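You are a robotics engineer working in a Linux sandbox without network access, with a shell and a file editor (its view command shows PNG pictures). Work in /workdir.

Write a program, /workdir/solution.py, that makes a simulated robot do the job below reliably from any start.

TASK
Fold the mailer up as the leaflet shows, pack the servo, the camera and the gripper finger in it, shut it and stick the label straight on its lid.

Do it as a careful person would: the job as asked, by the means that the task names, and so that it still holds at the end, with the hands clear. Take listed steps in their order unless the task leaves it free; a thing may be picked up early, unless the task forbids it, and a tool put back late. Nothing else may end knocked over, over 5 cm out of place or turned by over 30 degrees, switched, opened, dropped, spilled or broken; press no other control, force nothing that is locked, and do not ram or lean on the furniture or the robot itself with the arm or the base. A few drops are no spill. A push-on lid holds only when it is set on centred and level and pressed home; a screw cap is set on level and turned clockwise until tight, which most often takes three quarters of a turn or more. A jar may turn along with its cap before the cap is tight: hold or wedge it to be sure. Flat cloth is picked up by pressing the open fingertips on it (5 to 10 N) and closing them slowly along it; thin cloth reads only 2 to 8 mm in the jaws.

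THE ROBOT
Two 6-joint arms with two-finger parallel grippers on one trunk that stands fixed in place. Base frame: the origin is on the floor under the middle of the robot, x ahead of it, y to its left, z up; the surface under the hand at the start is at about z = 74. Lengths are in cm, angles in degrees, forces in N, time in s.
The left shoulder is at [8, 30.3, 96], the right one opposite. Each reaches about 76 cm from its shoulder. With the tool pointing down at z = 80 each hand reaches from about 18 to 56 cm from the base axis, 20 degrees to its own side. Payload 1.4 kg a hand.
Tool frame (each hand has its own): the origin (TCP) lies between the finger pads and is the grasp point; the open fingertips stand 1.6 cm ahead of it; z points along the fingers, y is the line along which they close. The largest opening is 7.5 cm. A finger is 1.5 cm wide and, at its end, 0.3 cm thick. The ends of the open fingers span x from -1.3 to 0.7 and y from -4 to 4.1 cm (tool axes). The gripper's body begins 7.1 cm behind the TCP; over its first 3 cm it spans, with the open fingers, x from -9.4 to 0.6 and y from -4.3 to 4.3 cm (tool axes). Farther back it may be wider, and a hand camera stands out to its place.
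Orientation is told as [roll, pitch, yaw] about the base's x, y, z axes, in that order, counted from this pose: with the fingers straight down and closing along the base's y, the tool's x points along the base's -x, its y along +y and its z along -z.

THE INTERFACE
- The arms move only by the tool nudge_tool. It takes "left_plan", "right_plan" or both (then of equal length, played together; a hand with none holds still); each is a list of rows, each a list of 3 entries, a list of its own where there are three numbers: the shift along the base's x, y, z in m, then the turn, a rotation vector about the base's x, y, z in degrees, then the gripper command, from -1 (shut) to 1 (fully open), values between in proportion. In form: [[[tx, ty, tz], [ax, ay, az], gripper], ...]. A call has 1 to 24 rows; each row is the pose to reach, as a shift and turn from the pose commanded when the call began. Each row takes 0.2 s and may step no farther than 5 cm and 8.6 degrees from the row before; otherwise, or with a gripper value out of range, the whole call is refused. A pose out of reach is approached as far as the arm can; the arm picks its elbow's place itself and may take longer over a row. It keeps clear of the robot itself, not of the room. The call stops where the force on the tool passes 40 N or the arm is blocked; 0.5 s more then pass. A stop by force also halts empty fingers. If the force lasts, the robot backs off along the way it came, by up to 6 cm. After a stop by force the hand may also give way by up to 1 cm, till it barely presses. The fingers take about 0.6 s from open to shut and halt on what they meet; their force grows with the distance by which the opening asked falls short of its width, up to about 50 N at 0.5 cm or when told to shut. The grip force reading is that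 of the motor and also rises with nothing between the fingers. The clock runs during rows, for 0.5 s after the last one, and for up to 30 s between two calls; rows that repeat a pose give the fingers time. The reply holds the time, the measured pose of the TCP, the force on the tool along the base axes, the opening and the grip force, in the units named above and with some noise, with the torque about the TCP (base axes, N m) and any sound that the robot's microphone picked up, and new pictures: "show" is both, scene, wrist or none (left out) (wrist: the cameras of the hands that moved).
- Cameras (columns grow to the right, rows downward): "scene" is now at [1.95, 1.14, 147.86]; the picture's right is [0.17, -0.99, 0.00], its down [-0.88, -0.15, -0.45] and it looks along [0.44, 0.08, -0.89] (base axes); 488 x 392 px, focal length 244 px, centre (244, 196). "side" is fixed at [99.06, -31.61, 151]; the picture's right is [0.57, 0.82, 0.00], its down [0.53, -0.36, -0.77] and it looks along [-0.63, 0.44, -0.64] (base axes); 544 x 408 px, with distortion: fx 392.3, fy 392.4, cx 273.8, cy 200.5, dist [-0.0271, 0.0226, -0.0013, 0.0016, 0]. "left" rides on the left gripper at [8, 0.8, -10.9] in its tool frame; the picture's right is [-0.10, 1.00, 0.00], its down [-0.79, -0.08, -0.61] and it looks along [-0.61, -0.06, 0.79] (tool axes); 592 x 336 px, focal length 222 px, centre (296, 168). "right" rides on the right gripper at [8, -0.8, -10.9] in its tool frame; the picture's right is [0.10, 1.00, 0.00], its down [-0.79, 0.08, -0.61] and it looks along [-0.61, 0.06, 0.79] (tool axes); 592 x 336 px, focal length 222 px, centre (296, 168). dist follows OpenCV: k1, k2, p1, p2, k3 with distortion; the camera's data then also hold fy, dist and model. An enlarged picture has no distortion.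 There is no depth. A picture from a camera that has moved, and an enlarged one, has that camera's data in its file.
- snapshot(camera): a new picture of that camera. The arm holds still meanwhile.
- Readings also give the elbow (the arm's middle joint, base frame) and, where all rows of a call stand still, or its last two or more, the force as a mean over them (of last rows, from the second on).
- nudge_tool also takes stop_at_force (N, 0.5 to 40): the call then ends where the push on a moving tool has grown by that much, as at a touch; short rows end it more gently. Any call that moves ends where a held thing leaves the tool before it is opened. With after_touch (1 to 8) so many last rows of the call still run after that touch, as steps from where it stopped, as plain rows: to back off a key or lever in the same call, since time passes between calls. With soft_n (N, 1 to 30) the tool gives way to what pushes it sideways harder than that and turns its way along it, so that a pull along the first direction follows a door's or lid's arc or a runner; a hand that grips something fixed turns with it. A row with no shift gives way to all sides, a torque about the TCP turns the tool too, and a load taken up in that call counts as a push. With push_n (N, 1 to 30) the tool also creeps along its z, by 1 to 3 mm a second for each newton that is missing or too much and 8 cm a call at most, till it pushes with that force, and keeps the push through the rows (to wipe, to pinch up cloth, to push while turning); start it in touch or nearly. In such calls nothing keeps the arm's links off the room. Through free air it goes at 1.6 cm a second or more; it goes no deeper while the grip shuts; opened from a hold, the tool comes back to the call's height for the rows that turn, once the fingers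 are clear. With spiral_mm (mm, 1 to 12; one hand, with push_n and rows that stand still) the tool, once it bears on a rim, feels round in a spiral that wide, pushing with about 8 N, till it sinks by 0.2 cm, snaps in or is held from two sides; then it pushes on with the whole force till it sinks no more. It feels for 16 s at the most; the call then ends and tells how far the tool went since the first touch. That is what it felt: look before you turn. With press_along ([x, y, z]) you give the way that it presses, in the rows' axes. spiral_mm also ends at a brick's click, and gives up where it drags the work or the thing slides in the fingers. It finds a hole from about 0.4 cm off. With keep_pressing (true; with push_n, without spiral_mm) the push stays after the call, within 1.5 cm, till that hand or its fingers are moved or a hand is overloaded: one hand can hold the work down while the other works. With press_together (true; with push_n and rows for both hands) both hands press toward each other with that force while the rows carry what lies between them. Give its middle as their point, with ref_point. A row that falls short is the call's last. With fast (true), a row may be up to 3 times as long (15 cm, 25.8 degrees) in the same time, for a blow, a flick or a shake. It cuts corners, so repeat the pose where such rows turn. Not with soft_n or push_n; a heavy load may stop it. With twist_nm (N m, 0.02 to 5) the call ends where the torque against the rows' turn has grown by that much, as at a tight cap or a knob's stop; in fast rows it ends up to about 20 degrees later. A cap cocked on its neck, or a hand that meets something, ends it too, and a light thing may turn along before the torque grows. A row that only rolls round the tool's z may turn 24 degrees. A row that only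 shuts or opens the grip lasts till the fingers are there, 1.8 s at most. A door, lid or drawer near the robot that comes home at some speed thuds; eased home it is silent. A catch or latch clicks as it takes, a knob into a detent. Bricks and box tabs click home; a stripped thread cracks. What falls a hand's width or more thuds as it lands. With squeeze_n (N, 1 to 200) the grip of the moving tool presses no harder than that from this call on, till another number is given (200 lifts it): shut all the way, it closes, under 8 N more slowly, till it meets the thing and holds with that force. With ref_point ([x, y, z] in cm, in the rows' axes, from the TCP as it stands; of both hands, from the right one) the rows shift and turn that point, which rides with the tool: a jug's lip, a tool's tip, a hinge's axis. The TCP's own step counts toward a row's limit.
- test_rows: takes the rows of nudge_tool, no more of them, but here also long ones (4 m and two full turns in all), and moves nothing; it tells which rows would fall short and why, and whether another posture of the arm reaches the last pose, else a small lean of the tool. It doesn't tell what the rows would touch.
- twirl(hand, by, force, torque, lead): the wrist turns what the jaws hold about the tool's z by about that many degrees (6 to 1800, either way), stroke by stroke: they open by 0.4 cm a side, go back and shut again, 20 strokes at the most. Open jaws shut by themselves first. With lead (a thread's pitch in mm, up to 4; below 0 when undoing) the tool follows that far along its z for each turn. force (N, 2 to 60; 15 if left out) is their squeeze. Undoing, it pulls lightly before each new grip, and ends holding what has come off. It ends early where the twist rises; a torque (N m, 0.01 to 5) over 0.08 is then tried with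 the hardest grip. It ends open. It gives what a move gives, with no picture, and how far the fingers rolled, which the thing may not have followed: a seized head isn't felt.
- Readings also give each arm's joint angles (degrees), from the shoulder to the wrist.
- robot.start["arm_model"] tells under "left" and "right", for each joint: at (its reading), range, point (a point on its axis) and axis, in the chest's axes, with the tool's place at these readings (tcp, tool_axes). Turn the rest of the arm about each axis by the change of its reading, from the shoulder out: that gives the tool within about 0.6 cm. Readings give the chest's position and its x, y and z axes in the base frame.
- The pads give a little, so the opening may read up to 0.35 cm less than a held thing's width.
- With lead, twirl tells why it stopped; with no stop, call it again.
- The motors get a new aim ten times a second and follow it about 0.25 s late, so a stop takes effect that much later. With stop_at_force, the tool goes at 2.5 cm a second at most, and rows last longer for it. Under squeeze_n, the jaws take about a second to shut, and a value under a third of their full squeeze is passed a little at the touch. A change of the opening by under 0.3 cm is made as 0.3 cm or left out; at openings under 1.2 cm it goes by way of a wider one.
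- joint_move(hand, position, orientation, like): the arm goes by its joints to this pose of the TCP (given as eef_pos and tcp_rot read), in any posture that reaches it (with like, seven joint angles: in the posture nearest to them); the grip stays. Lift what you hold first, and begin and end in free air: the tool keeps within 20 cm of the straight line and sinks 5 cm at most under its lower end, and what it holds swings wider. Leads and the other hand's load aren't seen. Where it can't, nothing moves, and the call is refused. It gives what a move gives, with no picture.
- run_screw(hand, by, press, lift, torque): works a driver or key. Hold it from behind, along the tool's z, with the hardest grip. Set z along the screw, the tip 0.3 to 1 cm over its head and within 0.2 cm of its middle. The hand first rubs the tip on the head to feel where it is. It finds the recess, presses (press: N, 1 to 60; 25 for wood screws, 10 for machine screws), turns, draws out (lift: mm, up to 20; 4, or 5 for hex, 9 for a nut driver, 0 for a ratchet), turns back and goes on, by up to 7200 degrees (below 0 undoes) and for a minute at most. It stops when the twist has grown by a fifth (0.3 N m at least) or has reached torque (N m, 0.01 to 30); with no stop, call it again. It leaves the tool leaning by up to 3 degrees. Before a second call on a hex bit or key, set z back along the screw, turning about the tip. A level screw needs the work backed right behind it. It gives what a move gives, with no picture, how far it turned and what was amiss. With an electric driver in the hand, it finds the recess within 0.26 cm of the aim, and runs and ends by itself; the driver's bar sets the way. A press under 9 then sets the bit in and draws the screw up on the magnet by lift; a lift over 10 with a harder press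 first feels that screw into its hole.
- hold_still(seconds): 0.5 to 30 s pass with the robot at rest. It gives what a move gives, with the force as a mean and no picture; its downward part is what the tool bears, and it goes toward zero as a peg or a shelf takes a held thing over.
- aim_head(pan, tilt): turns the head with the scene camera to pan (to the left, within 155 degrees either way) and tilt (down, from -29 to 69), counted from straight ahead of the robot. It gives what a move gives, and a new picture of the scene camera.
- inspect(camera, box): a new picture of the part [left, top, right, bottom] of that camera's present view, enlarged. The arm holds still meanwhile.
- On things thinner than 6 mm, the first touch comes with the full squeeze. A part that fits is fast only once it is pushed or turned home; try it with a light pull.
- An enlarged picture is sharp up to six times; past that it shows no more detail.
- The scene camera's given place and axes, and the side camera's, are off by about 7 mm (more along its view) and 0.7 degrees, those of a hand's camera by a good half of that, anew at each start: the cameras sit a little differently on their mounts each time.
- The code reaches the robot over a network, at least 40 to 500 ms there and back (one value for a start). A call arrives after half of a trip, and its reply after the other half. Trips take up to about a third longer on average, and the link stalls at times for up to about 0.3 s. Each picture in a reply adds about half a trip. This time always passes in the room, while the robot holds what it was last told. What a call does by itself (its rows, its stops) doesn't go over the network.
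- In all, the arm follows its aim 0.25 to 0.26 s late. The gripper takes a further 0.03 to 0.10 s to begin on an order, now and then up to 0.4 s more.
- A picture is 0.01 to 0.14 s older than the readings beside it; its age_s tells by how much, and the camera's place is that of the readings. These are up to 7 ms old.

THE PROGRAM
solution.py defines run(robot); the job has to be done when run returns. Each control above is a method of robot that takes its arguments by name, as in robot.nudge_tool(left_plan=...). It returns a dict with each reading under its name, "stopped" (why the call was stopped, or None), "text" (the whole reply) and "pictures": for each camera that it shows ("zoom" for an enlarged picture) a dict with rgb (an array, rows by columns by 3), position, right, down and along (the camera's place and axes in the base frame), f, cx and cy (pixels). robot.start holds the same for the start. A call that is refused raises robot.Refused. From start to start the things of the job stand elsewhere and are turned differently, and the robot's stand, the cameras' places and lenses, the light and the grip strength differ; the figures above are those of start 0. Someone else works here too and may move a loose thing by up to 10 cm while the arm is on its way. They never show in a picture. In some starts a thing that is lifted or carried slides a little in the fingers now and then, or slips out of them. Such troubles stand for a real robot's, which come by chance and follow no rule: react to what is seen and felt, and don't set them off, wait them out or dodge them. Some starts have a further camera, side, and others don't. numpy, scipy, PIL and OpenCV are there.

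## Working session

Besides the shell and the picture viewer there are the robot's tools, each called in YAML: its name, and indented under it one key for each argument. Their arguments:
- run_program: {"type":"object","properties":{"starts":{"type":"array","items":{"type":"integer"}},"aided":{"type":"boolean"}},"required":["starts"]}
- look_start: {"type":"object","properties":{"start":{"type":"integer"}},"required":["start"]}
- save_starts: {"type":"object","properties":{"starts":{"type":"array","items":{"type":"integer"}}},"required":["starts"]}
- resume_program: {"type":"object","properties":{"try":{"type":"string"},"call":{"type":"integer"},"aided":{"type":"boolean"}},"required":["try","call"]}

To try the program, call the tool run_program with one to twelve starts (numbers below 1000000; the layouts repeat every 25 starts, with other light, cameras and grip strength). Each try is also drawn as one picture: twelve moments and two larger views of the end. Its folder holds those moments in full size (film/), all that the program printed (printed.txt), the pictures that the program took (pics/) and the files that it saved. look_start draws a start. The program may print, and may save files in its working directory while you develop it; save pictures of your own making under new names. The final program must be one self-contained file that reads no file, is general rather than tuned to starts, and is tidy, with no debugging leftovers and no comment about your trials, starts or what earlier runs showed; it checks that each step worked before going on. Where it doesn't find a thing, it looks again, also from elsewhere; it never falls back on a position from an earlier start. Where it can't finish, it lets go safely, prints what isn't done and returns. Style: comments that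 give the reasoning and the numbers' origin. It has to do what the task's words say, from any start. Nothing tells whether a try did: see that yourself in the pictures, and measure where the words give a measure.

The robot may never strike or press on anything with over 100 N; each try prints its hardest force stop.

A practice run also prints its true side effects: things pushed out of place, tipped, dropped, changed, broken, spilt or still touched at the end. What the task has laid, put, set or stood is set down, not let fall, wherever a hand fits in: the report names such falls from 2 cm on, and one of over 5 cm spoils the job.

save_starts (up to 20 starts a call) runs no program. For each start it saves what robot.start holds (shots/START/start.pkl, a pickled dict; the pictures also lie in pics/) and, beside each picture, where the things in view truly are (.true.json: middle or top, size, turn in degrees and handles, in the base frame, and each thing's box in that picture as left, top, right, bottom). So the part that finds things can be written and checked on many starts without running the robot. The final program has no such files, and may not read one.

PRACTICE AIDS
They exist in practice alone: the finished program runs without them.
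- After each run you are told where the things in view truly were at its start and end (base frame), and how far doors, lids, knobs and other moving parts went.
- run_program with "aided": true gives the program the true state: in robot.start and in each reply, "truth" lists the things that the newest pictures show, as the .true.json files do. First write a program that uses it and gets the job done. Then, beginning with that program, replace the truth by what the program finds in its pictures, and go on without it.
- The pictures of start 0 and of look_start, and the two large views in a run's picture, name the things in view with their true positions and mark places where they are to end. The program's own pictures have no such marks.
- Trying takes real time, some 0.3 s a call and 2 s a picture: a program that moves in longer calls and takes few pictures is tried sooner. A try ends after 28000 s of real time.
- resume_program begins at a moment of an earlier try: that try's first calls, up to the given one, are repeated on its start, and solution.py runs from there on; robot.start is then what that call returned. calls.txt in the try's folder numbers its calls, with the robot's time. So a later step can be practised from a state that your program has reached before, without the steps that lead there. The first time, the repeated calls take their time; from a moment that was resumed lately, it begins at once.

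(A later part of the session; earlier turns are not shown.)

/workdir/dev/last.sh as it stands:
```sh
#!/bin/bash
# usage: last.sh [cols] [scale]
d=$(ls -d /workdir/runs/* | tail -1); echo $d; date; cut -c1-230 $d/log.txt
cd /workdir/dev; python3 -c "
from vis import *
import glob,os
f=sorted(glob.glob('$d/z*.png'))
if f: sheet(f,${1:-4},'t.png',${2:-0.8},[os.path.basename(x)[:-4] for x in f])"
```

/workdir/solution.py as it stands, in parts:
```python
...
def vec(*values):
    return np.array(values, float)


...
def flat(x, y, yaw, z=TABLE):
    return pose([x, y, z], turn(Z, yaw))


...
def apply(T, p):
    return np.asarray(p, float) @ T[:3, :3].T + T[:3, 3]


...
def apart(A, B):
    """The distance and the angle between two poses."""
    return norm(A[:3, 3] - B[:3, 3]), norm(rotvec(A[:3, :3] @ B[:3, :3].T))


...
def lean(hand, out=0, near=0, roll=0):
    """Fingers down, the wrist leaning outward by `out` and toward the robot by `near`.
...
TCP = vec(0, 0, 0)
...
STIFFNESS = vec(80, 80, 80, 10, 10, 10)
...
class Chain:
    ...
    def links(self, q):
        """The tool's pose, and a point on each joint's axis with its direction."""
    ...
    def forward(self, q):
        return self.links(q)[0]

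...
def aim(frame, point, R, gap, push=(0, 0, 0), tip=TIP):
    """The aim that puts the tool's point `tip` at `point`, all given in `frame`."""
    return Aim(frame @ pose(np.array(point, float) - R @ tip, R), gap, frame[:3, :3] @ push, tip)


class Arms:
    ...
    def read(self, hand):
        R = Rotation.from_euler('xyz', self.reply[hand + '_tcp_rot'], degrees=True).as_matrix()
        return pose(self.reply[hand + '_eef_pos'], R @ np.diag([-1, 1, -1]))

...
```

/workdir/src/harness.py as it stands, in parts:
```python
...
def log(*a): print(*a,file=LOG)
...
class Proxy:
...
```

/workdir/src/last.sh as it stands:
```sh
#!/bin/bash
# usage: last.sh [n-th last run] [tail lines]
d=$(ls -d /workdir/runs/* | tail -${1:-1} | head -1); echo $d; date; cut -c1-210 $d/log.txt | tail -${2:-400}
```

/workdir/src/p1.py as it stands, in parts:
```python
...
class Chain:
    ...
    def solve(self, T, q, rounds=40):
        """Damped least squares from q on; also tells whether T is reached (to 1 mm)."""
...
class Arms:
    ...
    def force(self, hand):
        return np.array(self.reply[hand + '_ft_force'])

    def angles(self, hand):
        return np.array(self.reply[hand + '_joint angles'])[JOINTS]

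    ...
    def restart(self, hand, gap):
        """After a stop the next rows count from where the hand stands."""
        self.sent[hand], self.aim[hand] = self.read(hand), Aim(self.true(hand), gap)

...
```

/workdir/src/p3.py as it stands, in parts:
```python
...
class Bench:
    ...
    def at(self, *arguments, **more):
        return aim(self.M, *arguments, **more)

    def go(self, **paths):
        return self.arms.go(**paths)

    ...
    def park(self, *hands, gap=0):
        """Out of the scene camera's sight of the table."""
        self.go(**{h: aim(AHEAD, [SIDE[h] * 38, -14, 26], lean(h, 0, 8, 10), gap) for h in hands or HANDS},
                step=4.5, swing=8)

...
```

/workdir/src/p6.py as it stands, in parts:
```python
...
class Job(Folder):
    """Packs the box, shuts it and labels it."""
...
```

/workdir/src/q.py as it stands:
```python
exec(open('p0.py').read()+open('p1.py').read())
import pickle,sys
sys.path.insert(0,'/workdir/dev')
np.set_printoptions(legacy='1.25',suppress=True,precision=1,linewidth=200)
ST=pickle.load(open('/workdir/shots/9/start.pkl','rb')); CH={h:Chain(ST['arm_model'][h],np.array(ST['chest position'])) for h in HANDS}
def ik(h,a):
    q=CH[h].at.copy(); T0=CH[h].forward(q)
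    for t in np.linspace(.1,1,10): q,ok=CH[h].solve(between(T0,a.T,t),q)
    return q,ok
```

```bash
cd /workdir/dev; grep -n "def " st.py | head -60; sed -n '/def front/,/^def /p' st.py | head -70; cat ../runs/065_start9/calls.txt | tail -3 | cut -c1-600
```

```text
1:def lift_sides(b,goal):
3:    def aim(h,u,z,F=(0,0),M=None):
5:    def both(pts,**k): b.go(**{h:[aim(h,*p) for p in pts] for h in HANDS},**k)
8:    def arc(an,f=f):
15:def holder(b,h,u,v,f,out=25,near=0,roll=0,z=0.28):
19:def unhold(b,h,up=9):
22:def back_ears(b):
23:    def aim(h,u,z,F=(0,0),gap=2,out=8):
25:    def both(pts,**k): b.go(**{h:[aim(h,*p) for p in pts] for h in HANDS},**k)
28:    def arc(a): return 9.49+5.6*cos(a),5.8*sin(a),(np.interp(a,[0,15,25,40,60],[7.5,7.5,5.5,3.5,2.5]),np.interp(a,[0,6,30],[-1,0.3,0.5]))
32:    def P(a,F=0):
38:def front_wall(b,top=148):
40:    def E(v,z,F=(0,0),gap=2):
42:    def P(al,F=0,r=5.6):
46:    def go(pts,**k): b.go(right=pts,left=[Aim(H.T,0,H.F-0.8*a.F*vec(1,1,0)) for a in pts],**k)
49:    def arc(a): return E(-6.15-6.65*cos(a),6.8*sin(a),(np.interp(a,[0,15,25,35,50],[14,14,11,8,6]),np.interp(a,[0,10,20,50],[-1,0.5,1,0.5])))
58:def wall_hold(b,h,F0=79,f=10,goal=None):
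60:    def pin(gap,r=5.3,F=0,back=0):
66:    def free():
69:def front_ear(b,h,e0,F0=79,top=168):
72:    def P(a,F=0,z=3.6,r=4.0,off=0.9):
83:def back_wall(b,mid=42,top=92):
84:    def pin(h,B,phi,gap,F=0,back=0):
86:    def take(h,B,phi):
95:def side_wall(b,h,near=30,v=-1.5):
97:    def pin(to,ab,gap,F=(0,0),back=0):
108:def tuck(b,h,near=45,v=2.8):
110:    def tips(I,O,F=(0,0),v=v,near=near):
114:    def go(tag,pts,**k): b.go(**{h:[tips(*p) for p in pts]},**k); b.show(tag,[h])
124:def seat(b,h,v0):
126:    def P(z,gap,F,near=54): return b.at([s*9.5,v0,z],lean(h,0,near),gap,[-s*1,0,-F],PALM)
137:def grip_wall(b,h,f=10,v=-1):
139:    def pin(gap,F=0,z=4.5): return b.at([s*9.5,v,z],lean(h,0,25),gap,[0,0,-F],vec(0,0,0))
141:    def free():
144:def let_ear(b):
148:def lid_frame(b,phi): return b.M@about([0,6.15,6.95],U,phi)
149:def wing_pin(b,h,w,gap,back=0,F=0,phi=0,n=42):
152:def wings(b,goal,top=94,end=38):
153:    def both(pts,**k): b.go(**{h:[wing_pin(b,h,*p) for p in pts] for h in HANDS},**k)
162:def crease(phi): return vec(0,6.15-11.94*sin(phi),6.95+11.94*cos(phi))
163:def flap_pin(b,phi,t,gap,back=0,F=(0,0),r=3.6):
167:def astride(b,phi,t,r=5.0,lift=0,more=0,up=0,F=(0,0),u=1):
172:def backstop(b,F=0,off=0,z=4.5,u=1):
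174:def flap(b,phi=38,top=104):
191:def shut(b):
199:    def top(ph,F,off=0,u=1): return b.at(crease(ph)+2*vec(0,sin(ph),-cos(ph))+vec(u,0,0.2+off),lean(h,20,10,90),0,[0,0,-F])
def front_wall(b,top=148):
    h='right'; u=2.2
    def E(v,z,F=(0,0),gap=2):
        R=lean(h,0,7,90); return b.at([u,v,z],R,gap,[0,*F],vec(0,-np.sign(R[1,1])*gap/2,1.6))
    def P(al,F=0,r=5.6):
        n=vec(0,sin(al),cos(al))
        return b.at(vec(np.interp(al,[60,110],[u,4.5]),-6.15-r*cos(al),0.14+r*sin(al))-0.45*n,lean(h,np.interp(al,[60,110],[0,25]),np.interp(al,[60,150],[7,3]),90),0,F*n)
    H=b.aim['left']
    def go(pts,**k): b.go(right=pts,left=[Aim(H.T,0,H.F-0.8*a.F*vec(1,1,0)) for a in pts],**k)
    b.go(right=[E(-12,10),E(-14.2,5),E(-14.2,1.5)]); b.go(right=E(-14.2,0,(0,-2.5)),step=0.35); b.show('down')
    go([E(-13,0,(2,-2.5)),E(-12.8,0,(14,-2))],step=0.5,dF=1.5); b.show('push')
    def arc(a): return E(-6.15-6.65*cos(a),6.8*sin(a),(np.interp(a,[0,15,25,35,50],[14,14,11,8,6]),np.interp(a,[0,10,20,50],[-1,0.5,1,0.5])))
    for k in ((3,6,9,12),(15,18,21,25),(30,35,40,45,50)):
        go([arc(a) for a in k],step=0.5); b.expect(F=k[-1]); b.show(f'arc{k[-1]}')
    go([E(-12,4.5,(1,0)),E(-14,4.5)],step=1.5); b.go(right=[E(-13.6,4.5,gap=0),E(-13.5,0.7,gap=0)],step=1.5); b.expect(F=20); b.show('before',[h])
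    b.go(right=[E(-12.6,0.9,(2.5,0.5),0),E(-11.7,2.5,(3,1.5),0),E(-10.4,3.8,(3,1.5),0)],step=1); b.show('lift',[h])
    for al in (65,90,115,135,top):
        b.go(right=P(al,np.interp(al,[65,135,150],[3.3,4.5,9])),step=1.5,hold=1); b.expect(F=al); b.show(f'fold{al}',[h])
    b.go(right=[P(al,F) for al,F in ((135,3),(110,1.5),(85,0),(65,0))],step=2); b.expect(F=80); b.show('up',[h])
    b.go(right=b.at([8,-10,11],lean(h,20,5,90),0)); b.show('off',[h])
def wall_hold(b,h,F0=79,f=10,goal=None):
def front_ear(b,h,e0,F0=79,top=168):
    s=SG[h]; name=h[0].upper()+'fe'
    W=b.M@about([0,-6.15,0.14],U,90-F0)
    def P(a,F=0,z=3.6,r=4.0,off=0.9):
        d=vec(s*cos(a),sin(a),0); n=vec(-s*sin(a),cos(a),0)
        R=lean(h,np.interp(a,[0,90,170],[32,30,20]),np.interp(a,[0,90,160],[0,-5,-10]),np.interp(a,[60,140],[90,0]))
        return b.at(vec(s*9.49,-6.15,z)+r*d-np.interp(a,[110,160],[off,off*0.9])*n,R,0,F*n,M=W)
    a=P(e0,off=2.2)
    b.go(**{h:[Aim(pose(-7*a.T[:3,2])@a.T,0),a]}); b.show('behind',[h]); last=e0
    for a in (45,90,130,top):
        b.expect(**{name:a})
        b.go(**{h:[P(x,np.interp(x,[e0,e0+15,170],[0,1.5,2.5])) for x in np.arange(a,last,-12)[::-1]]},step=2); b.show(f'ear{a}',[h]); last=a
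    b.go(**{h:[P(a,F) for a,F in ((165,2),(150,1.5),(135,1),(120,0.6),(105,0),(90,0))]},step=2); b.expect(**{name:92}); b.show('back',[h])
    a=P(90,off=1.4); b.go(**{h:[a,Aim(pose(-9*a.T[:3,2])@a.T,0)]}); b.show('off',[h])
def back_wall(b,mid=42,top=92):
48 92.7 s nudge_tool
49 95.6 s nudge_tool
50 99.3 s nudge_tool
```

View /workdir/runs/065_start9/film.png

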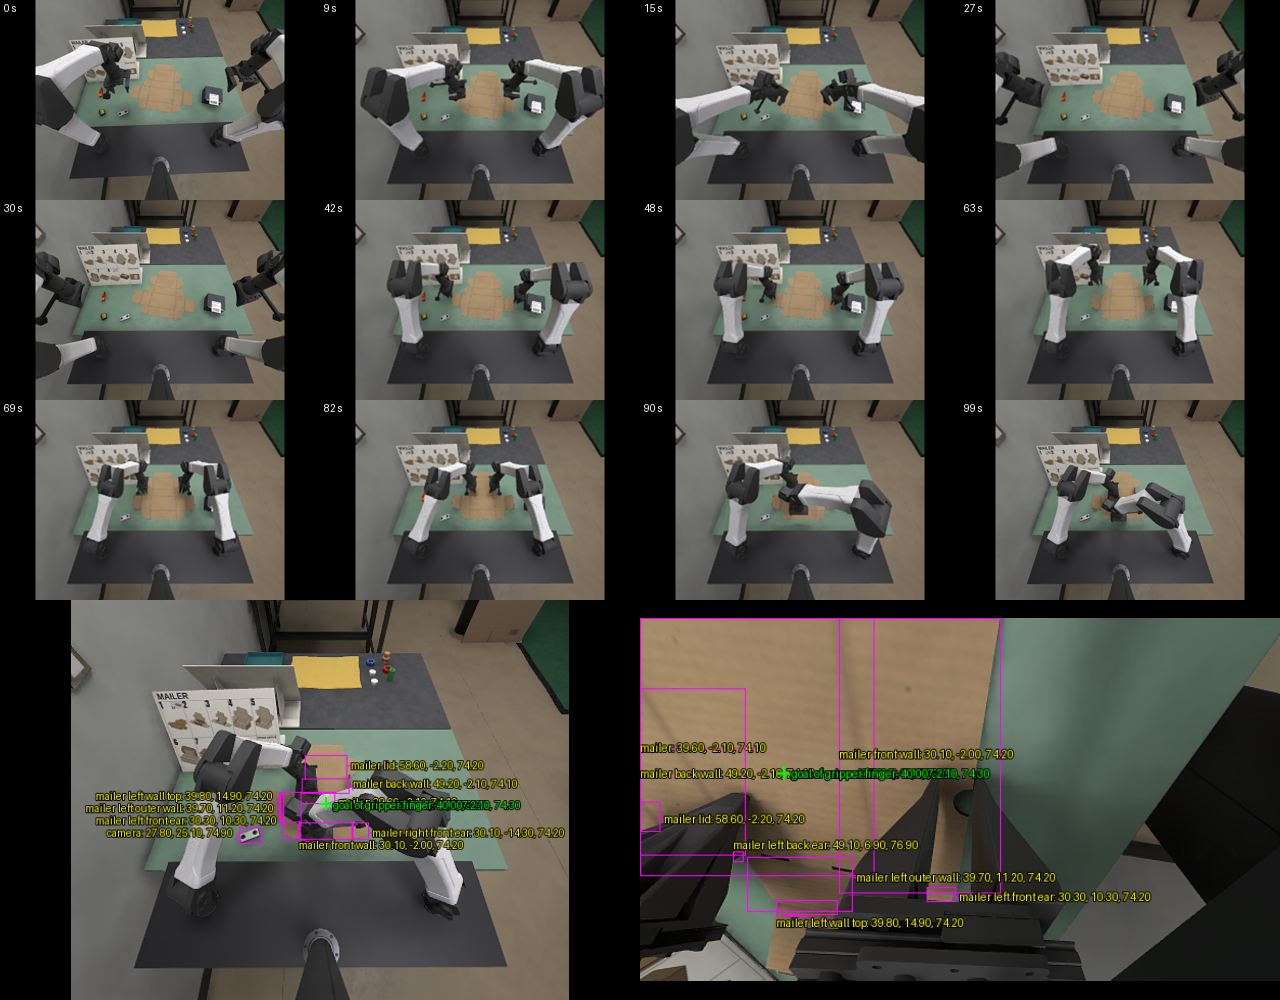

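```bash
cd /workdir/dev; sed -n 15,21p st.py; grep -n "holder(" *.py | grep -v "def " | tail -8; grep -l "blocked" ../runs/*/log.txt ../runs/*/printed.txt 2>/dev/null | head -20; grep -h -B1 "blocked" ../runs/*/log.txt | cut -c1-260 | head -30
```

```text
def holder(b,h,u,v,f,out=25,near=0,roll=0,z=0.28):
    R=lean(h,out,near,roll)
    b.go(**{h:[b.at([u,v,9],R,0),b.at([u,v,z+1.2],R,0)]})
    b.go(**{h:[b.at([u,v,z],R,0,[0,0,-2]),b.at([u,v,z],R,0,[0,0,-f])]},step=0.5,dF=3); b.show('hold',[h])
def unhold(b,h,up=9):
    a=b.aim[h]
    b.go(**{h:[Aim(a.T,a.gap,(0,0,0),a.tip),Aim(pose([0,0,up])@a.T,a.gap,(0,0,0),a.tip)]},dF=4)
../runs/022_start9/log.txt
../runs/065_start9/log.txt
../runs/063_start13/printed.txt
../runs/063_start2/printed.txt
../runs/063_start5/printed.txt
../runs/063_start8/printed.txt
../runs/065_start9/printed.txt
5 hold r t 17.4 tip [  3.58 -14.47   0.22] F [ 1.5 -5.8  7.7] gap 1.95  M=[41.5, -2.2, 74.1],-100.0,0
   # 6 ['right hand out of reach, approached as far as the arm can: row 15 (row 15: the arm would meet the other arm; short by 0.3 cm and 1.0 degrees)', 'stops so far: 1', 'stopped in row 16 (left hand): the arm was blocked (hand on something outside); the com
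   stopped stopped in row 16 (left hand): the arm was blocked (hand on something outside); the commanded pose is now the measured one
--
49 _go  l[-3.0,2.6,-0.3] e[-0.5,-0.4,-0.6] F[-1,-1,28] g00 r[2.5,-14.4,0.2] e[0.3,-0.2,0.2] F[1,0,6] g2.00  Lbe=96 
50 _go  l[-2.2,3.0,0.6] e[0,0,0] F[1,1,3] g00 r[2.4,-12.0,0.5] e[0,0,0] F[0,-1,0] g2.00  Lbe=99 stopped in row 12 (left hand): the arm was blocked (hand on something outside); the commanded pose is now the 
FAILED Failed('a move ended early: stopped in row 12 (left hand): the arm was blocked (hand on something outside); the commanded pose is now the measured one')
```

```bash
cd /workdir; grep -n "holder" dev/*.py dev/*/*.py 2>/dev/null | head; for f in $(grep -l "arc12" runs/*/log.txt | tail -2); do echo $f; grep -B8 -A14 "arc12" $f | cut -c1-220 | head -40; done; grep -h "blocked" runs/063_start2/printed.txt | cut -c1-300; ls runs/060_start9
```

```text
dev/st.py:15:def holder(b,h,u,v,f,out=25,near=0,roll=0,z=0.28):
dev/st_old1.py:15:def holder(b,h,u,v,f,out=25,near=0,roll=0,z=0.28):
dev/st_old2.py:15:def holder(b,h,u,v,f,out=25,near=0,roll=0,z=0.28):
runs/039_start9/log.txt
18 beside  l[-16.3   8.9   1.4] e[ 0.  -0.1  0.2] F[ 0. -1.  1.] g0.00 r[16.2  8.8  1.2] e[-0.1 -0.2  0. ] F[ 1. -2. -0.] g0.00 Lbe=18.7 Lt=0.8 Li=42.4 Rbe=19.3 Rt=1.1 Ri=43.1 M=[38.8, -0.4, 74.2],-91.0,0
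19 fold  l[-9.8  9.2  5. ] e[0.2 0.2 0.6] F[-1.  1.  1.] g0.00 r[9.8 9.3 5. ] e[-0.2  0.3  0.5] F[-0.  4.  0.] g0.00 Lbe=87.7 Lt=0.8 Li=42.4 Rbe=88.4 Rt=1 M=[38.9, -0.4, 74.2],-91.0,0
20 fold  l[-5.7  9.1  2.4] e[ 0.4  0.1 -0.3] F[-0. -1.  1.] g0.00 r[5.6 9.  2.6] e[-0.4  0.  -0.1] F[ 0. -1.  1.] g0.00 Lbe=147.9 Lt=0.8 Rbe=147.1 Rt=1 M=[38.9, -0.4, 74.1],-91.0,0
21 fold  l[-5.3  9.   0.8] e[ 0.   0.  -0.4] F[0. 1. 1.] g0.00 r[5.2 9.  0.9] e[-0.1 -0.  -0.3] F[ 0. -2.  2.] g0.00 Lbe=170.5 Lt=0.8 Rbe=169.5 Rt=1 M=[38.9, -0.4, 74.1],-91.0,0
22 off  l[-13.1   8.8  10.8] e[-0.1 -0.2 -0.2] F[ 0.  3. -0.] g0.00 r[12.8  8.9 11. ] e[-0.2 -0.1 -0. ] F[ 0. -2.  0.] g0.00 Lbe=88.6 Lt=0.8 Li=42.2 Rbe=88.7 Rt=1 Ri=42.9 M=[38.6, -0.5, 74.1],-91.0,0
25 hold  l[-6.6 -0.4 -0.2] e[-0.6 -0.4 -0.5] F[-1. -4. 26.] g0.00 Lbe=90.7 Lt=0.8 Li=42.2 Rt=1 Ri=42.9 M=[38.7, -0.5, 74.1],-91.0,0
27 down  r[  3.7 -14.3   0.1] e[ 0.2 -0.1  0.1] F[ 1. -1.  5.] g2.00 Lbe=90.9 Lt=0.8 Li=42.2 Rt=1 M=[38.7, -0.5, 74.1],-91.0,0
28 push  r[  3.8 -12.7   0.2] e[0.3 0.1 0.2] F[ 2. -8.  2.] g2.07 Lbe=91.2 Lt=0.8 Li=42.2 Rt=1 M=[38.8, -0.5, 74.1],-91.0,0
29 arc12  r[  4.  -12.1   1.4] e[ 0.5  0.5 -0.1] F[ 2. -6. -3.] g2.06 F=8.8 Lbe=92.2 Lt=0.7 Li=42.1 Rt=0.9 M=[39.1, -0.5, 74.1],-90.0,0
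30 arc25  r[ 2.2 -8.2  4.3] e[-1.3  4.   1.4] F[-0.  0. -1.] g2.00 Lbe=92.4 Lt=0.7 Li=42.1 Rt=0.9 M=[39.1, -0.5, 74.1],-89.0,0
31 arc55  r[ 2.8 -7.4  6.5] e[-0.7  2.5  0.9] F[-0. -1. -1.] g2.00 Lbe=92.4 Lt=0.7 Li=42.1 Rt=0.9 M=[39.1, -0.5, 74.1],-89.0,0
32 before  r[  3.7 -13.3   1.2] e[0.2 0.1 0.1] F[0. 0. 1.] g0.00 Lbe=92.4 Lt=0.7 Li=42.1 Rbe=88.5 M=[39.1, -0.5, 74.1],-89.0,0
33 lift  r[ 3.  -8.6  4.5] e[-0.5  1.8  0.7] F[-1.  0. -1.] g0.00 Lbe=92.4 Lt=0.7 Li=42.1 Rt=0.9 M=[39.1, -0.5, 74.1],-89.0,0
34 fold65  r[ 2.9 -7.   5.9] e[-0.6  2.   0.8] F[ 0.  0. -2.] g0.00 Lbe=92.5 Lt=0.7 Li=42.1 Rt=0.9 M=[39.1, -0.5, 74.1],-89.0,0
35 fold90  r[ 2.9 -4.2  6.7] e[-0.6  2.4  0.9] F[-1.  1. -0.] g0.00 Lbe=92.5 Lt=0.7 Li=42.1 Rbe=88.5 M=[39.1, -0.5, 74.1],-89.0,0
36 fold115  r[ 3.5 -2.   6. ] e[-0.   2.2  0.6] F[-0. -0.  0.] g0.00 Lbe=92.5 Lt=0.7 Li=42.1 Rbe=88.5 M=[39.1, -0.5, 74.1],-89.0,0
37 fold135  r[ 3.5 -0.9  4.2] e[ 0.   1.6 -0.2] F[ 1. -1.  1.] g0.00 Lbe=92.5 Lt=0.7 Li=42.1 Rbe=88.5 M=[39.1, -0.5, 74.1],-89.0,0
38 fold148  r[ 4.3 -0.1  2.5] e[ 0.8  1.5 -1. ] F[ 1. -1.  0.] g0.00 Lbe=92.4 Lt=0.7 Li=42.1 Rbe=88.5 M=[39.1, -0.5, 74.1],-89.0,0
39 up  r[ 3.4 -8.8  5. ] e[-0.1  0.1 -0.1] F[ 2. -2. -1.] g0.00 Lbe=92.4 Lt=0.7 Li=42.1 Rt=0.8 M=[39.1, -0.5, 74.1],-89.0,0
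40 off  r[ 7.9 -9.7 11. ] e[-0.1  0.3  0. ] F[-2.  1. -0.] g0.00 Lbe=92.3 Lt=0.7 Li=42.1 Rt=0.8 M=[39.1, -0.5, 74.1],-89.0,0
42 pic 1 None Lbe=88.6 Lt=0.7 Li=42.1 Rt=0.8 M=[39.1, -0.6, 74.2],-89.0,0
43 astride  l[-5.9 -7.2  5.6] e[ 0.1 -0.2  0.2] F[-2. -2.  0.] g4.47 Lbe=88.6 Lt=0.7 Li=42.1 Rt=0.8 Ri=42.5 M=[39.1, -0.6, 74.2],-89.0,0
45 hold  l[-7.5 -8.7  3.9] e[-1.5 -1.6 -1.5] F[ 0. -1.  1.] g0.00 Lbe=88.6 Lt=0.7 Li=42.1 Rt=0.8 Ri=42.5 M=[39.1, -0.6, 74.2],-89.0,0
runs/040_start9/log.txt
25 hold  l[-3.3  2.4 -0.4] e[-0.8 -0.6 -0.7] F[-0. -2. 28.] g0.00 Lbe=88.4 Lt=0.8 Li=42.2 Rbe=88.6 Rt=1 Ri=42.9 M=[38.6, -0.5, 74.1],-91.0,0
27 down  l[-3.3  2.4 -0.4] e[-0.8 -0.6 -0.7] F[-1. -1. 27.] g0.00 r[  2.3 -14.3   0.1] e[ 0.1 -0.1  0.1] F[-0. -0.  6.] g2.00 Lbe=88.4 Lt=0.8 Li=42.2 Rbe=88.6 M=[38.6, -0.5, 74.1],-91.0,0
28 push  l[-3.5  1.6 -0.8] e[-1.  -1.3 -1.1] F[-0. 12. 26.] g0.00 r[  2.3 -12.5   0.2] e[0.1 0.3 0.2] F[ -1. -15.   3.] g2.13 Lbe=88.9 Lt=0.8 Li=42.2 Rbe=88.6 M=[38.6, -0.5, 74.1],-91.0,0
29 arc12  l[-3.5  1.7 -0.8] e[-1.  -1.3 -1.1] F[-0. 12. 26.] g0.00 r[  2.4 -12.3   1.2] e[ 0.2  0.3 -0.2] F[  2. -13.  -2.] g2.12 F=7.5 Lbe=89 Lt=0.8 Li=42.2 Rbe=88.6 M=[38.7, -0.5, 74.1],-91.0,0
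30 arc25  l[-3.4  1.8 -0.8] e[-0.9 -1.2 -1.1] F[-0.  7. 27.] g0.00 r[  2.5 -11.9   2.9] e[0.3 0.3 0. ] F[ -1. -11.  -2.] g2.11 F=22.1 Lbe=89.2 Lt=0.8 Li=42.2 Rbe=88.6 M=[38.7, -0.5, 74.1],-90.0,0
31 arc50  l[-3.4  2.  -0.8] e[-0.9 -1.  -1. ] F[-1.  4. 27.] g0.00 r[ 1.2 -6.7  6.4] e[-1.   3.7  1.2] F[ 0. -0. -1.] g2.00 F=7.3 Lbe=89.6 Lt=0.8 Li=42.2 Rbe=88.6 M=[38.7, -0.6, 74.1],-90.0,0
33 before  r[  2.2 -13.5   0.6] e[-0.  -0.  -0.1] F[ 0. -1.  1.] g0.00 F=7.3 Lbe=89.3 Lt=0.8 Li=42.2 Rbe=88.6 M=[38.7, -0.6, 74.1],-90.0,0
34 lift  r[  2.3 -11.8   3.5] e[ 0.1 -1.4 -0.3] F[-2. -5. -2.] g0.00 F=33.3 Lbe=89.3 Lt=0.8 Li=42.2 Rbe=88.6 M=[38.7, -0.6, 74.1],-90.0,0
35 fold65  r[  2.3 -10.4   5. ] e[-0.1 -1.5  0. ] F[ 0. -5. -0.] g0.00 F=50.8 Lbe=89.3 Lt=0.8 Li=42.2 Rbe=88.6 M=[38.7, -0.6, 74.1],-90.0,0
36 fold90  r[ 2.5 -5.6  6.4] e[-1.1  1.   0.6] F[-2. -2.  0.] g0.00 F=94.8 Lbe=89.3 Lt=0.8 Li=42.2 Rbe=88.6 M=[38.8, -0.6, 74.1],-90.0,0
37 fold115  r[ 3.5 -3.4  5.8] e[-1.   0.8  0.4] F[-3. -2.  0.] g0.00 F=116.8 Lbe=89.3 Lt=0.8 Rbe=88.6 Rt=1 M=[38.8, -0.6, 74.1],-90.0,0
38 fold135  r[ 3.9 -1.9  4.6] e[-0.6  0.6  0.2] F[-1. -3.  4.] g0.00 F=135 Lfe=-1.3 Lbe=89.3 Lt=0.8 Rfe=-1.3 Rbe=88.6 Rt=1 M=[38.8, -0.6, 74.1],-90.0,0
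39 fold148  r[ 4.  -1.4  3.9] e[-0.5  0.3  0.4] F[-0. -5.  8.] g0.00 F=142.3 Lfe=-14.9 Lbe=89.3 Lt=0.8 Rfe=-14.9 Rbe=88.6 Rt=1 M=[38.8, -0.6, 74.1],-90.0,0
40 up  r[ 2.5 -8.9  4.8] e[ 0.1  0.  -0.2] F[ 2. -1.  1.] g0.00 F=76.5 Lfe=-2.3 Lbe=89.4 Lt=0.8 Li=42.2 Rfe=-2.3 Rbe=88.6 M=[38.8, -0.6, 74.1],-90.0,0
41 off  r[ 7.9 -9.8 10.7] e[-0.1  0.2 -0.3] F[-1.  1. -0.] g0.00 F=76.5 Lfe=-2.3 Lbe=89.4 Lt=0.8 Li=42.2 Rfe=-2.3 Rbe=88.6 M=[38.8, -0.6, 74.1],-90.0,0
43 pic 1 None F=76.5 Lfe=-2.3 Lbe=88.6 Lt=0.8 Rfe=-2.3 Rbe=88.6 Rt=0.9 M=[38.7, -0.6, 74.2],-90.0,0
44 astride  l[-6.3 -7.2  5.3] e[-0.3 -0.1 -0. ] F[-1. -1. -0.] g4.47 F=76.5 Lfe=-2.3 Lbe=88.6 Lt=0.8 Li=42.2 Rfe=-2.3 Rt=0.9 Ri=42.8 M=[38.7, -0.6, 74.2],-90.0,0
46 hold  l[-6.2 -6.9  5.4] e[-0.2  0.1  0. ] F[-2. -1. 11.] g0.26 F=78.5 Lfe=-2.3 Lbe=88.5 Lt=0.7 Li=42.2 Rfe=-2.3 Rt=0.9 Ri=42.8 M=[39.1, -0.6, 74.2],-90.0,0
<run_path>.Failed: a move ended early: stopped in row 6 (left hand): the arm was blocked (arm near the other arm); the commanded pose is now the measured one
calls.txt
film
film.png
log.txt
pics
printed.txt
solution.py
states.pkl
z01_249_side.png
z02_250_right.png
z03_252_side.png
z04_254_side.png
z05_256_side.png
z06_259_side.png
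z07_261_side.png
z08_263_side.png
z09_265_side.png
z10_268_side.png
z11_271_side.png
z12_272_scene.png
```

```bash
cd /workdir/src; grep -n "holder(b" ../runs/040_start9/solution.py | tail -1; cat > /tmp/a.py <<'E'
exec(open('q.py').read())
def off(h,a):
    c=CH[h]; q,ok=ik(h,a); now,points,axes=c.links(q)
    t=np.cross(axes,apply(a.T,a.tip)-points)@a.push/100; dq=np.degrees(t/STIFFNESS)
    return q,dq,np.array(apart(c.forward(q+dq),now))
for y in (-0.5,-2):
  M=flat(39,y,-90)
  for out in (25,30):
    for F in ([0,0,-26],[0,-11,-26],[0,-11,-19],[0,-8,-20]):
        print(y,out,F,off('left',aim(M,[-2.5,3,.28],lean('left',out),0,F)))
for near in (0,-8,-15):
    print(near,off('left',aim(M,[-2.5,3,.28],lean('left',30,near),0,[0,-11,-20])))
PALM=vec(.6,0,-7.1)
print('seat',off('right',aim(M,[9.5,-3.2,7.1],lean('right',0,54),0,[-1,0,-30],PALM)))
print('clamp',off('left',aim(M,[-6,-7,5.3],lean('left',22,11,90),0,[0,0,-13],TCP)))
print('lid',off('right',aim(M,[1,-4,7],lean('right',20,10,90),0,[0,0,-15])))
E
python3 /tmp/a.py
```

```text
391:    holder(b,'left',-2.5,3,26,out=30,near=0); b.sync()
-0.5 25 [0, 0, -26] (array([26.7, 52. , 86. , 30.2, 67.8, 29. ]), array([ 0. ,  8. ,  4.1,  1.6, 12.9, -2.8]), array([11.2, 18.4]))
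-0.5 25 [0, -11, -26] (array([26.7, 52. , 86. , 30.2, 67.8, 29. ]), array([ 2.2,  9.5,  6.8, 14.9,  7.4, -2.8]), array([16.3, 31.6]))
-0.5 25 [0, -11, -19] (array([26.7, 52. , 86. , 30.2, 67.8, 29. ]), array([ 2.2,  7.3,  5.7, 14.5,  3.9, -2. ]), array([13.9, 27.4]))
-0.5 25 [0, -8, -20] (array([26.7, 52. , 86. , 30.2, 67.8, 29. ]), array([ 1.6,  7.2,  5.1, 10.9,  5.9, -2.1]), array([12.5, 23.6]))
-0.5 30 [0, 0, -26] (array([25.1, 51.5, 89.2, 25.5, 63.1, 28.4]), array([ 0. ,  7.9,  4.1,  2.4, 14.7, -3.3]), array([11.7, 20. ]))
-0.5 30 [0, -11, -26] (array([25.1, 51.5, 89.2, 25.5, 63.1, 28.4]), array([ 2.2,  9.5,  6.8, 15.5,  9.2, -3.3]), array([16.8, 32.3]))
-0.5 30 [0, -11, -19] (array([25.1, 51.5, 89.2, 25.5, 63.1, 28.4]), array([ 2.2,  7.3,  5.7, 14.9,  5.2, -2.4]), array([14.1, 27.8]))
-0.5 30 [0, -8, -20] (array([25.1, 51.5, 89.2, 25.5, 63.1, 28.4]), array([ 1.6,  7.2,  5.1, 11.4,  7.3, -2.5]), array([12.9, 24.1]))
-2 25 [0, 0, -26] (array([28.3, 53.2, 83.6, 30.6, 68.2, 30.8]), array([ 0. ,  8.1,  4.2,  2.1, 12.9, -2.8]), array([11.6, 18.9]))
-2 25 [0, -11, -26] (array([28.3, 53.2, 83.6, 30.6, 68.2, 30.8]), array([ 2.3,  9.6,  6.8, 15.2,  7. , -2.8]), array([16.7, 32. ]))
-2 25 [0, -11, -19] (array([28.3, 53.2, 83.6, 30.6, 68.2, 30.8]), array([ 2.3,  7.4,  5.7, 14.7,  3.6, -2. ]), array([14.1, 27.7]))
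-2 25 [0, -8, -20] (array([28.3, 53.2, 83.6, 30.6, 68.2, 30.8]), array([ 1.7,  7.3,  5.1, 11.2,  5.7, -2.1]), array([12.8, 23.9]))
-2 30 [0, 0, -26] (array([26.8, 52.5, 87.2, 25.7, 63.5, 30.2]), array([ 0. ,  8.1,  4.2,  3. , 14.6, -3.3]), array([12.2, 20.6]))
-2 30 [0, -11, -26] (array([26.8, 52.5, 87.2, 25.7, 63.5, 30.2]), array([ 2.3,  9.6,  6.8, 16. ,  8.8, -3.3]), array([17.2, 32.8]))
-2 30 [0, -11, -19] (array([26.8, 52.5, 87.2, 25.7, 63.5, 30.2]), array([ 2.3,  7.4,  5.7, 15.1,  4.9, -2.4]), array([14.4, 28.1]))
-2 30 [0, -8, -20] (array([26.8, 52.5, 87.2, 25.7, 63.5, 30.2]), array([ 1.7,  7.3,  5.1, 11.7,  7. , -2.5]), array([13.2, 24.5]))
0 (array([26.8, 52.5, 87.2, 25.7, 63.5, 30.2]), array([ 2.3,  7.7,  5.9, 15.3,  5.4, -2.5]), array([14.8, 28.7]))
-8 (array([25.6, 58.9, 75.8, 38.1, 59.8, 29.7]), array([ 2.3,  7.7,  5.5, 11.5,  7.8, -2.7]), array([13.2, 25.3]))
-15 (array([24.7, 65.7, 64.1, 49.8, 56.8, 28.8]), array([ 2.3,  7.7,  5. ,  8.1,  9.7, -2.8]), array([12.1, 22.5]))
seat (array([ 36.5,  30.4, 139.4, -37.7, 118.8,  23.5]), array([ 0.2,  7. ,  4. , 15.5, -3.8,  0.3]), array([14.1, 26.7]))
clamp (array([ 46.4,  22.1, 125.9,   8.6,  82.5, -44.2]), array([ 0. ,  3.2,  2.3,  5. , -0.6,  0.6]), array([ 5.8, 10.7]))
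lid (array([ 44.1,  22.8, 114.9,  21.3,  82.4, -46.3]), array([ 0. ,  4. ,  2.9,  5.5, -0.6,  0.7]), array([ 6.8, 12.6]))
```

```bash
cd /workdir/src; cat > /tmp/x.py <<'E'
def run(robot):
    global PROXY
    PROXY=Proxy(robot); J=Job(PROXY); A=J.arms; J.M=flat(40,-2,-90); h='left'
    J.park()
    for out,near,d in ((8,0,(0,0,-1)),(42,0,(0,0,-1)),(30,0,(0,-.45,-1)),(0,50,(0,0,-1))):
        def P(z,f=0): return J.at([-4,0,z],lean(h,out,near),0,f*np.array(d))
        A.go(left=[P(10),P(1)]); A.go(left=P(.3,12),ramp=4)
        try:
            for f in range(15,44,2):
                A.go(left=P(.3,f),hold=1)
                q=A.model[h].solve(A.sent[h],A.angles(h))[0]
                log(out,near,f,q-A.angles(h),np.array(apart(A.sent[h],A.read(h))),A.force(h))
        except Failed as e: log(e)
        A.go(left=[P(.5),P(10)],ramp=5)
E
cat p0.py p1.py p2.py p3.py p4.py p5.py p6.py harness.py /tmp/x.py > ../solution.py
```

```text
(no output)
```

run_program:
  starts: [9]
  aided: true

```text
start 9: the program crashed; ended at 93 s after 69 calls; force stops 0; side effects: spares box front is still touched; picture: runs/066_start9/film.png
truly, at the start (base frame, cm): mailer middle [41.5, -2.2, 74.1], turned -100.0 degrees; servo middle [28.5, 40.4, 74.9], turned 28.0 degrees; mailer inside top [41.9, -2.3, 74.3], turned -100.0 degrees; camera middle [27.8, 25.1, 74.9], turned 112.0 degrees; gripper finger middle [45.3, 44.8, 74.9], turned 16.0 degrees; label middle [33.0, -38.2, 81.5], turned -105.0 degrees; mailer left front ear middle [34.4, 11.6, 74.1], turned to -0.0 degrees (shut 90.0, open 0.0); label feeder middle [37.1, -39.3, 77.7], turned -105.0 degrees; mailer left inner wall middle [45.2, 18.1, 74.1], turned to 0.0 degrees (shut 90.0,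 open 0.0); mailer left wall top middle [44.5, 14.5, 74.1], turned to 0.0 degrees (shut 90.0, open 0.0); mailer left outer wall middle [43.9, 10.8, 74.1], turned to 0.0 degrees (shut 90.0, open 0.0); mailer front wall middle [32.1, -0.5, 74.1], turned to 0.0 degrees (shut 90.0, open 0.0); mailer left back ear middle [53.0, 8.2, 74.1], turned to 0.0 degrees (shut 90.0, open 0.0); mailer right inner wall middle [37.8, -22.5, 74.1], turned to 0.0 degrees (shut 90.0, open 0.0); mailer right wall top middle [38.5, -18.9, 74.1], turned to 0.0 degrees (shut 90.0, open 0.0); mailer back wall middle [50.9, -3.9, 74.1], turned to -0.0 degrees (shut 90.0, open 0.0)
truly, at the end (base frame, cm): mailer middle [39.0, -0.3, 74.2], turned -102.0 degrees; servo middle [28.5, 40.4, 74.9], turned 28.0 degrees; mailer inside top [39.4, -0.3, 74.3], turned -102.0 degrees; camera middle [27.8, 25.1, 74.9], turned 112.0 degrees; gripper finger middle [45.3, 44.8, 74.9], turned 16.0 degrees; label middle [33.0, -38.2, 81.5], turned -105.0 degrees; mailer front wall middle [29.7, 1.7, 74.1], turned to 0.0 degrees (shut 90.0, open 0.0); mailer left front ear middle [32.4, 13.7, 74.2], turned to 0.0 degrees (shut 90.0, open 0.0); mailer left outer wall middle [41.8, 12.7, 74.2], turned to 0.0 degrees (shut 90.0, open 0.0); mailer right front ear middle [27.2, -10.3, 74.2], turned to 0.0 degrees (shut 90.0, open 0.0); mailer left wall top middle [42.6, 16.3, 74.2], turned to 0.0 degrees (shut 90.0, open 0.0); mailer left inner wall middle [43.3, 19.9, 74.2], turned to -0.0 degrees (shut 90.0, open 0.0); mailer right outer wall middle [36.2, -13.2, 74.2], turned to 0.0 degrees (shut 90.0, open 0.0); mailer back wall middle [48.3, -2.3, 74.2], turned to -0.0 degrees (shut 90.0, open 0.0); mailer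 left back ear middle [50.8, 9.7, 74.2], turned to 0.0 degrees (shut 90.0, open 0.0); mailer right wall top middle [35.4, -16.9, 74.2], turned to 0.0 degrees (shut 90.0, open 0.0)
truly, parts that move: mailer left front ear turns from 90 (shut) to 0 (open) degrees: -0 at the start, -0 to -0 on the way, 0 at the end; mailer left inner wall turns from 90 (shut) to 0 (open) degrees: 0 at the start, 0 to 0 on the way, -0 at the end; mailer left wall top turns from 90 (shut) to 0 (open) degrees: 0 at the start, 0 to 0 on the way, 0 at the end; mailer left outer wall turns from 90 (shut) to 0 (open) degrees: 0 at the start, 0 to 0.1 on the way, 0 at the end; mailer front wall turns from 90 (shut) to 0 (open) degrees: 0 at the start, 0 to 0.1 on the way, 0 at the end; mailer left back ear turns from 90 (shut) to 0 (open) degrees: 0 at the start, 0 to 0 on the way, 0 at the end; mailer right inner wall turns from 90 (shut) to 0 (open) degrees: 0 at the start, 0 to 0 on the way, 0 at the end; mailer right wall top turns from 90 (shut) to 0 (open) degrees: 0 at the start, 0 to 0 on the way, 0 at the end
Traceback (most recent call last):
  File "solution.py", line 1904, in run
    A.go(left=[P(.5),P(10)],ramp=5)
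    ~~~~^^^^^^^^^^^^^^^^^^^^^^^^^^^
  File "solution.py", line 332, in go
    raise (Dropped if 'held thing left' in stop else Failed)(f'a move ended early: {stop}')
<run_path>.Failed: a move ended early: out of reach
```

```bash
/workdir/src/last.sh
```

```text
/workdir/runs/066_start9
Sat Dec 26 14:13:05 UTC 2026
1 _go  l[-39.9,-15.2,25.9] e[0.1,-0.2,-0.1] F[0,0,-1] g00 r[36.1,-14.8,26.1] e[0.1,0.2,0.1] F[1,1,1] g00  MAI(41.5,-2.2,0.1,-100) SER(28.5,40.4,0.9,28) CAM(27.8,25.1,0.9,112) GRI(45.3,44.8,0.9,16) LAB(33.0,-38.
8 0 15 [-0.   5.2  2.4 -2.4  3.  -0.5] [5.5 6. ] [-0.3  0.8 17.2]
8 0 17 [ 0.1  5.7  2.7 -2.6  3.5 -0.5] [6.1 6.9] [-0.6  0.5 19.3]
8 0 19 [-0.   6.2  3.1 -3.   4.  -0.6] [6.8 7.6] [-1.   0.8 21.1]
8 0 21 [-0.   6.8  3.4 -3.1  4.5 -0.7] [7.4 8.4] [-0.7  0.2 23. ]
8 0 23 [ 0.1  7.2  4.  -3.7  5.1 -0.7] [8.  9.1] [-1.3  1.6 25.7]
8 0 25 [ 0.1  7.8  4.  -3.8  5.7 -0.8] [8.5 9.9] [-0.7  0.9 27.5]
8 0 27 [-0.   8.5  4.1 -3.9  6.1 -0.9] [ 9.1 10.6] [ 0.1  1.3 28.8]
8 0 29 [-0.   8.5  4.8 -4.4  6.6 -0.9] [ 9.5 11. ] [ 0.   0.3 30.8]
8 0 31 [ 0.1  8.9  4.9 -4.4  7.1 -0.9] [ 9.9 11.8] [-1.   0.4 30.5]
8 0 33 [ 0.1  9.5  5.2 -4.6  7.6 -1. ] [10.5 12.7] [ 0.5  0.1 34.6]
a move ended early: stopped in row 2 (left hand): the arm was blocked (hand on something outside); the commanded pose is now the measured one
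42 0 15 [ 0.4  4.8  2.4  1.5 10.1 -2.4] [ 7.3 12.7] [-1.3  3.2 22. ]
42 0 17 [ 0.4  5.1  3.   1.3 11.5 -2.8] [ 8.2 14.2] [-2.3  2.9 23. ]
42 0 19 [ 0.5  5.6  3.5  1.5 13.  -3.1] [ 9.1 15.9] [-1.7  3.2 24.8]
42 0 21 [ 0.6  6.2  3.5  2.3 14.6 -3.4] [10. 18.] [-1.6  3.4 26.8]
42 0 23 [ 0.5  6.5  3.8  2.7 15.9 -3.8] [10.7 19.7] [-2.4  3.7 29.7]
42 0 25 [ 0.5  6.8  3.6  3.2 17.4 -4.1] [11.2 21.2] [-2.   4.1 30. ]
42 0 27 [ 0.5  7.2  4.1  3.1 18.7 -4.4] [12.1 22.7] [-0.7  2.3 31.6]
42 0 29 [ 0.5  7.8  4.5  3.4 20.1 -4.7] [12.9 24.4] [-2.6  2.6 32. ]
42 0 31 [ 0.5  8.3  4.6  3.7 21.4 -5. ] [13.8 26.1] [-1.3  4.1 36.3]
42 0 33 [ 0.5  8.8  4.9  4.  22.7 -5.4] [14.7 27.7] [-2.4  4.  36.4]
42 0 35 [ 0.8 10.2  5.3  4.4 26.6 -5.9] [16.5 32. ] [ 0.8 -1.9  2.9]
42 0 37 [ 0.7 10.8  5.8  4.2 27.7 -5.5] [17.4 33.4] [ 2.1 -1.6  3.5]
42 0 39 [ 0.8 11.3  6.2  4.2 28.9 -5.3] [18.1 35. ] [ 2.7 -2.8  4.8]
42 0 41 [ 0.8 12.6  5.9  4.1 29.2 -4.8] [18.8 36. ] [ 1.4 -2.4  4.9]
42 0 43 [ 0.8 13.7  6.   3.6 29.7 -4.3] [19.3 36.8] [ 3.2 -2.4  7.7]
30 0 15 [ 1.   6.8  5.7  8.5 21.1 -8.8] [14.4 27.8] [ 0.1 -0.4 -0.1]
30 0 17 [ 1.1  7.7  5.6  7.7 21.5 -8.1] [14.6 28.2] [ 0.6 -0.2 -0.9]
30 0 19 [ 1.1  8.5  4.9  7.  21.4 -7.8] [14.5 28.1] [ 1.4  0.4 -1. ]
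30 0 21 [ 1.3  9.3  4.9  5.7 21.6 -7.1] [14.5 28. ] [ 1.3  0.8 -0.4]
30 0 23 [ 1.4 10.3  4.1  5.1 21.5 -6.9] [14.3 27.8] [-0.5 -0.6 -0.5]
30 0 25 [ 1.5 11.   4.4  3.7 21.6 -6.1] [14.6 27.9] [ 0.9 -0.2  0. ]
30 0 27 [ 1.6 12.   3.6  3.3 21.7 -5.8] [14.5 28. ] [ 2.2 -0.6 -0.5]
30 0 29 [ 1.8 12.7  3.7  2.  21.6 -5.2] [14.5 27.9] [ 0.9  0.3 -0.9]
30 0 31 [ 2.  13.6  3.1  1.4 21.7 -4.8] [14.5 28.2] [ 1.6 -0.4  0.2]
30 0 33 [ 2.2 14.3  3.4  0.1 21.7 -4. ] [14.6 27.9] [ 2.4 -0.7  0. ]
30 0 35 [ 2.5 15.1  3.1 -0.6 21.8 -3.5] [14.6 28.2] [ 1.1 -0.6 -0.7]
30 0 37 [ 2.5 15.8  3.3 -2.  21.8 -3.1] [14.7 28.2] [ 0.9 -0.1  0.1]
30 0 39 [ 2.6 16.6  2.9 -2.6 21.8 -2.8] [14.6 28.3] [ 0.9 -0.1 -0.1]
30 0 41 [ 2.7 17.3  2.6 -3.1 21.6 -2.5] [14.5 28.2] [ 0.  -0.1 -0.3]
30 0 43 [ 2.9 18.1  2.9 -4.5 21.5 -2.1] [14.7 28.2] [ 0.1 -1.  -0.3]
0 50 15 [ 6.8 12.4  7.7  1.6 24.6 15.4] [15.1 28.1] [ 0.5 -1.6  0.1]
0 50 17 [ 6.8 13.   7.6  0.9 24.1 15.5] [15.  27.8] [-0.3 -0.3  0.8]
0 50 19 [ 7.2 13.6  7.2  0.4 24.3 15.5] [14.8 27.9] [ 1.  -1.  -1.3]
0 50 21 [ 7.3 14.2  6.6 -0.2 24.  15.6] [14.4 27.6] [-1.4 -0.4 -0.3]
0 50 23 [ 7.7 14.8  6.5 -0.  24.  15.6] [14.7 28.1] [-0.4 -0.2 -0.4]
0 50 25 [ 7.7 15.4  6.3 -0.9 23.5 15.7] [14.5 27.8] [ 1.3 -1.5  0.4]
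0 50 27 [ 7.8 16.2  6.  -1.7 23.1 15.7] [14.3 27.5] [-0.6 -1.3 -0.6]
0 50 29 [ 8.2 17.   6.1 -2.4 23.2 15.7] [14.5 27.8] [-0.1 -2.2 -1.3]
0 50 31 [ 8.2 17.9  6.1 -2.2 22.6 15.7] [15.1 28.3] [ 1.  -1.6 -0.2]
0 50 33 [ 8.4 18.9  6.  -1.8 22.3 15.5] [15.7 29. ] [ 1.9 -0.6  1.1]
0 50 35 [ 8.6 20.   5.9 -2.1 22.  15.5] [16.  29.5] [ 0.9 -1.8  1.2]
0 50 37 [ 8.6 20.9  5.9 -2.1 21.5 15.5] [16.6 30.1] [ 2.  -0.7  2.7]
0 50 39 [ 8.6 21.9  6.  -2.6 20.9 15.1] [16.9 30.5] [ 0.8 -0.7  3.4]
0 50 41 [ 8.9 22.7  6.2 -3.3 20.7 15.1] [17.2 30.9] [ 1.7 -1.3  2.9]
a move ended early: out of reach
```

```bash
cd /workdir/src; cat > /tmp/x.py <<'E'
def run(robot):
    global PROXY
    PROXY=Proxy(robot); J=Job(PROXY); A=J.arms; J.M=flat(40,-2,-90); h='left'
    J.park()
    for out,near,d in ((42,0,(0,0,-1)),(0,50,(0,0,-1))):
        def P(z,f=0): return J.at([-4,0,z],lean(h,out,near),0,f*np.array(d))
        A.go(left=[P(10),P(1)]); A.go(left=P(.3,26),ramp=4)
        try:
            for f in range(29,44,2):
                A.go(left=P(.3,f),hold=1)
                q=A.model[h].solve(A.sent[h],A.angles(h))[0]
                log(out,near,f,q-A.angles(h),np.array(apart(A.sent[h],A.read(h))),A.force(h),PROXY.text,A.reply['stopped'])
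                if A.force(h)[2]<15: log(A.reply['text']); log([k for k in A.reply]); break
        except Failed as e: log(e)
        A.restart(h,0)
        A.go(left=[P(.5),P(10)],ramp=5)
E
cat p0.py p1.py p2.py p3.py p4.py p5.py p6.py harness.py /tmp/x.py > ../solution.py
```

```text
(no output)
```

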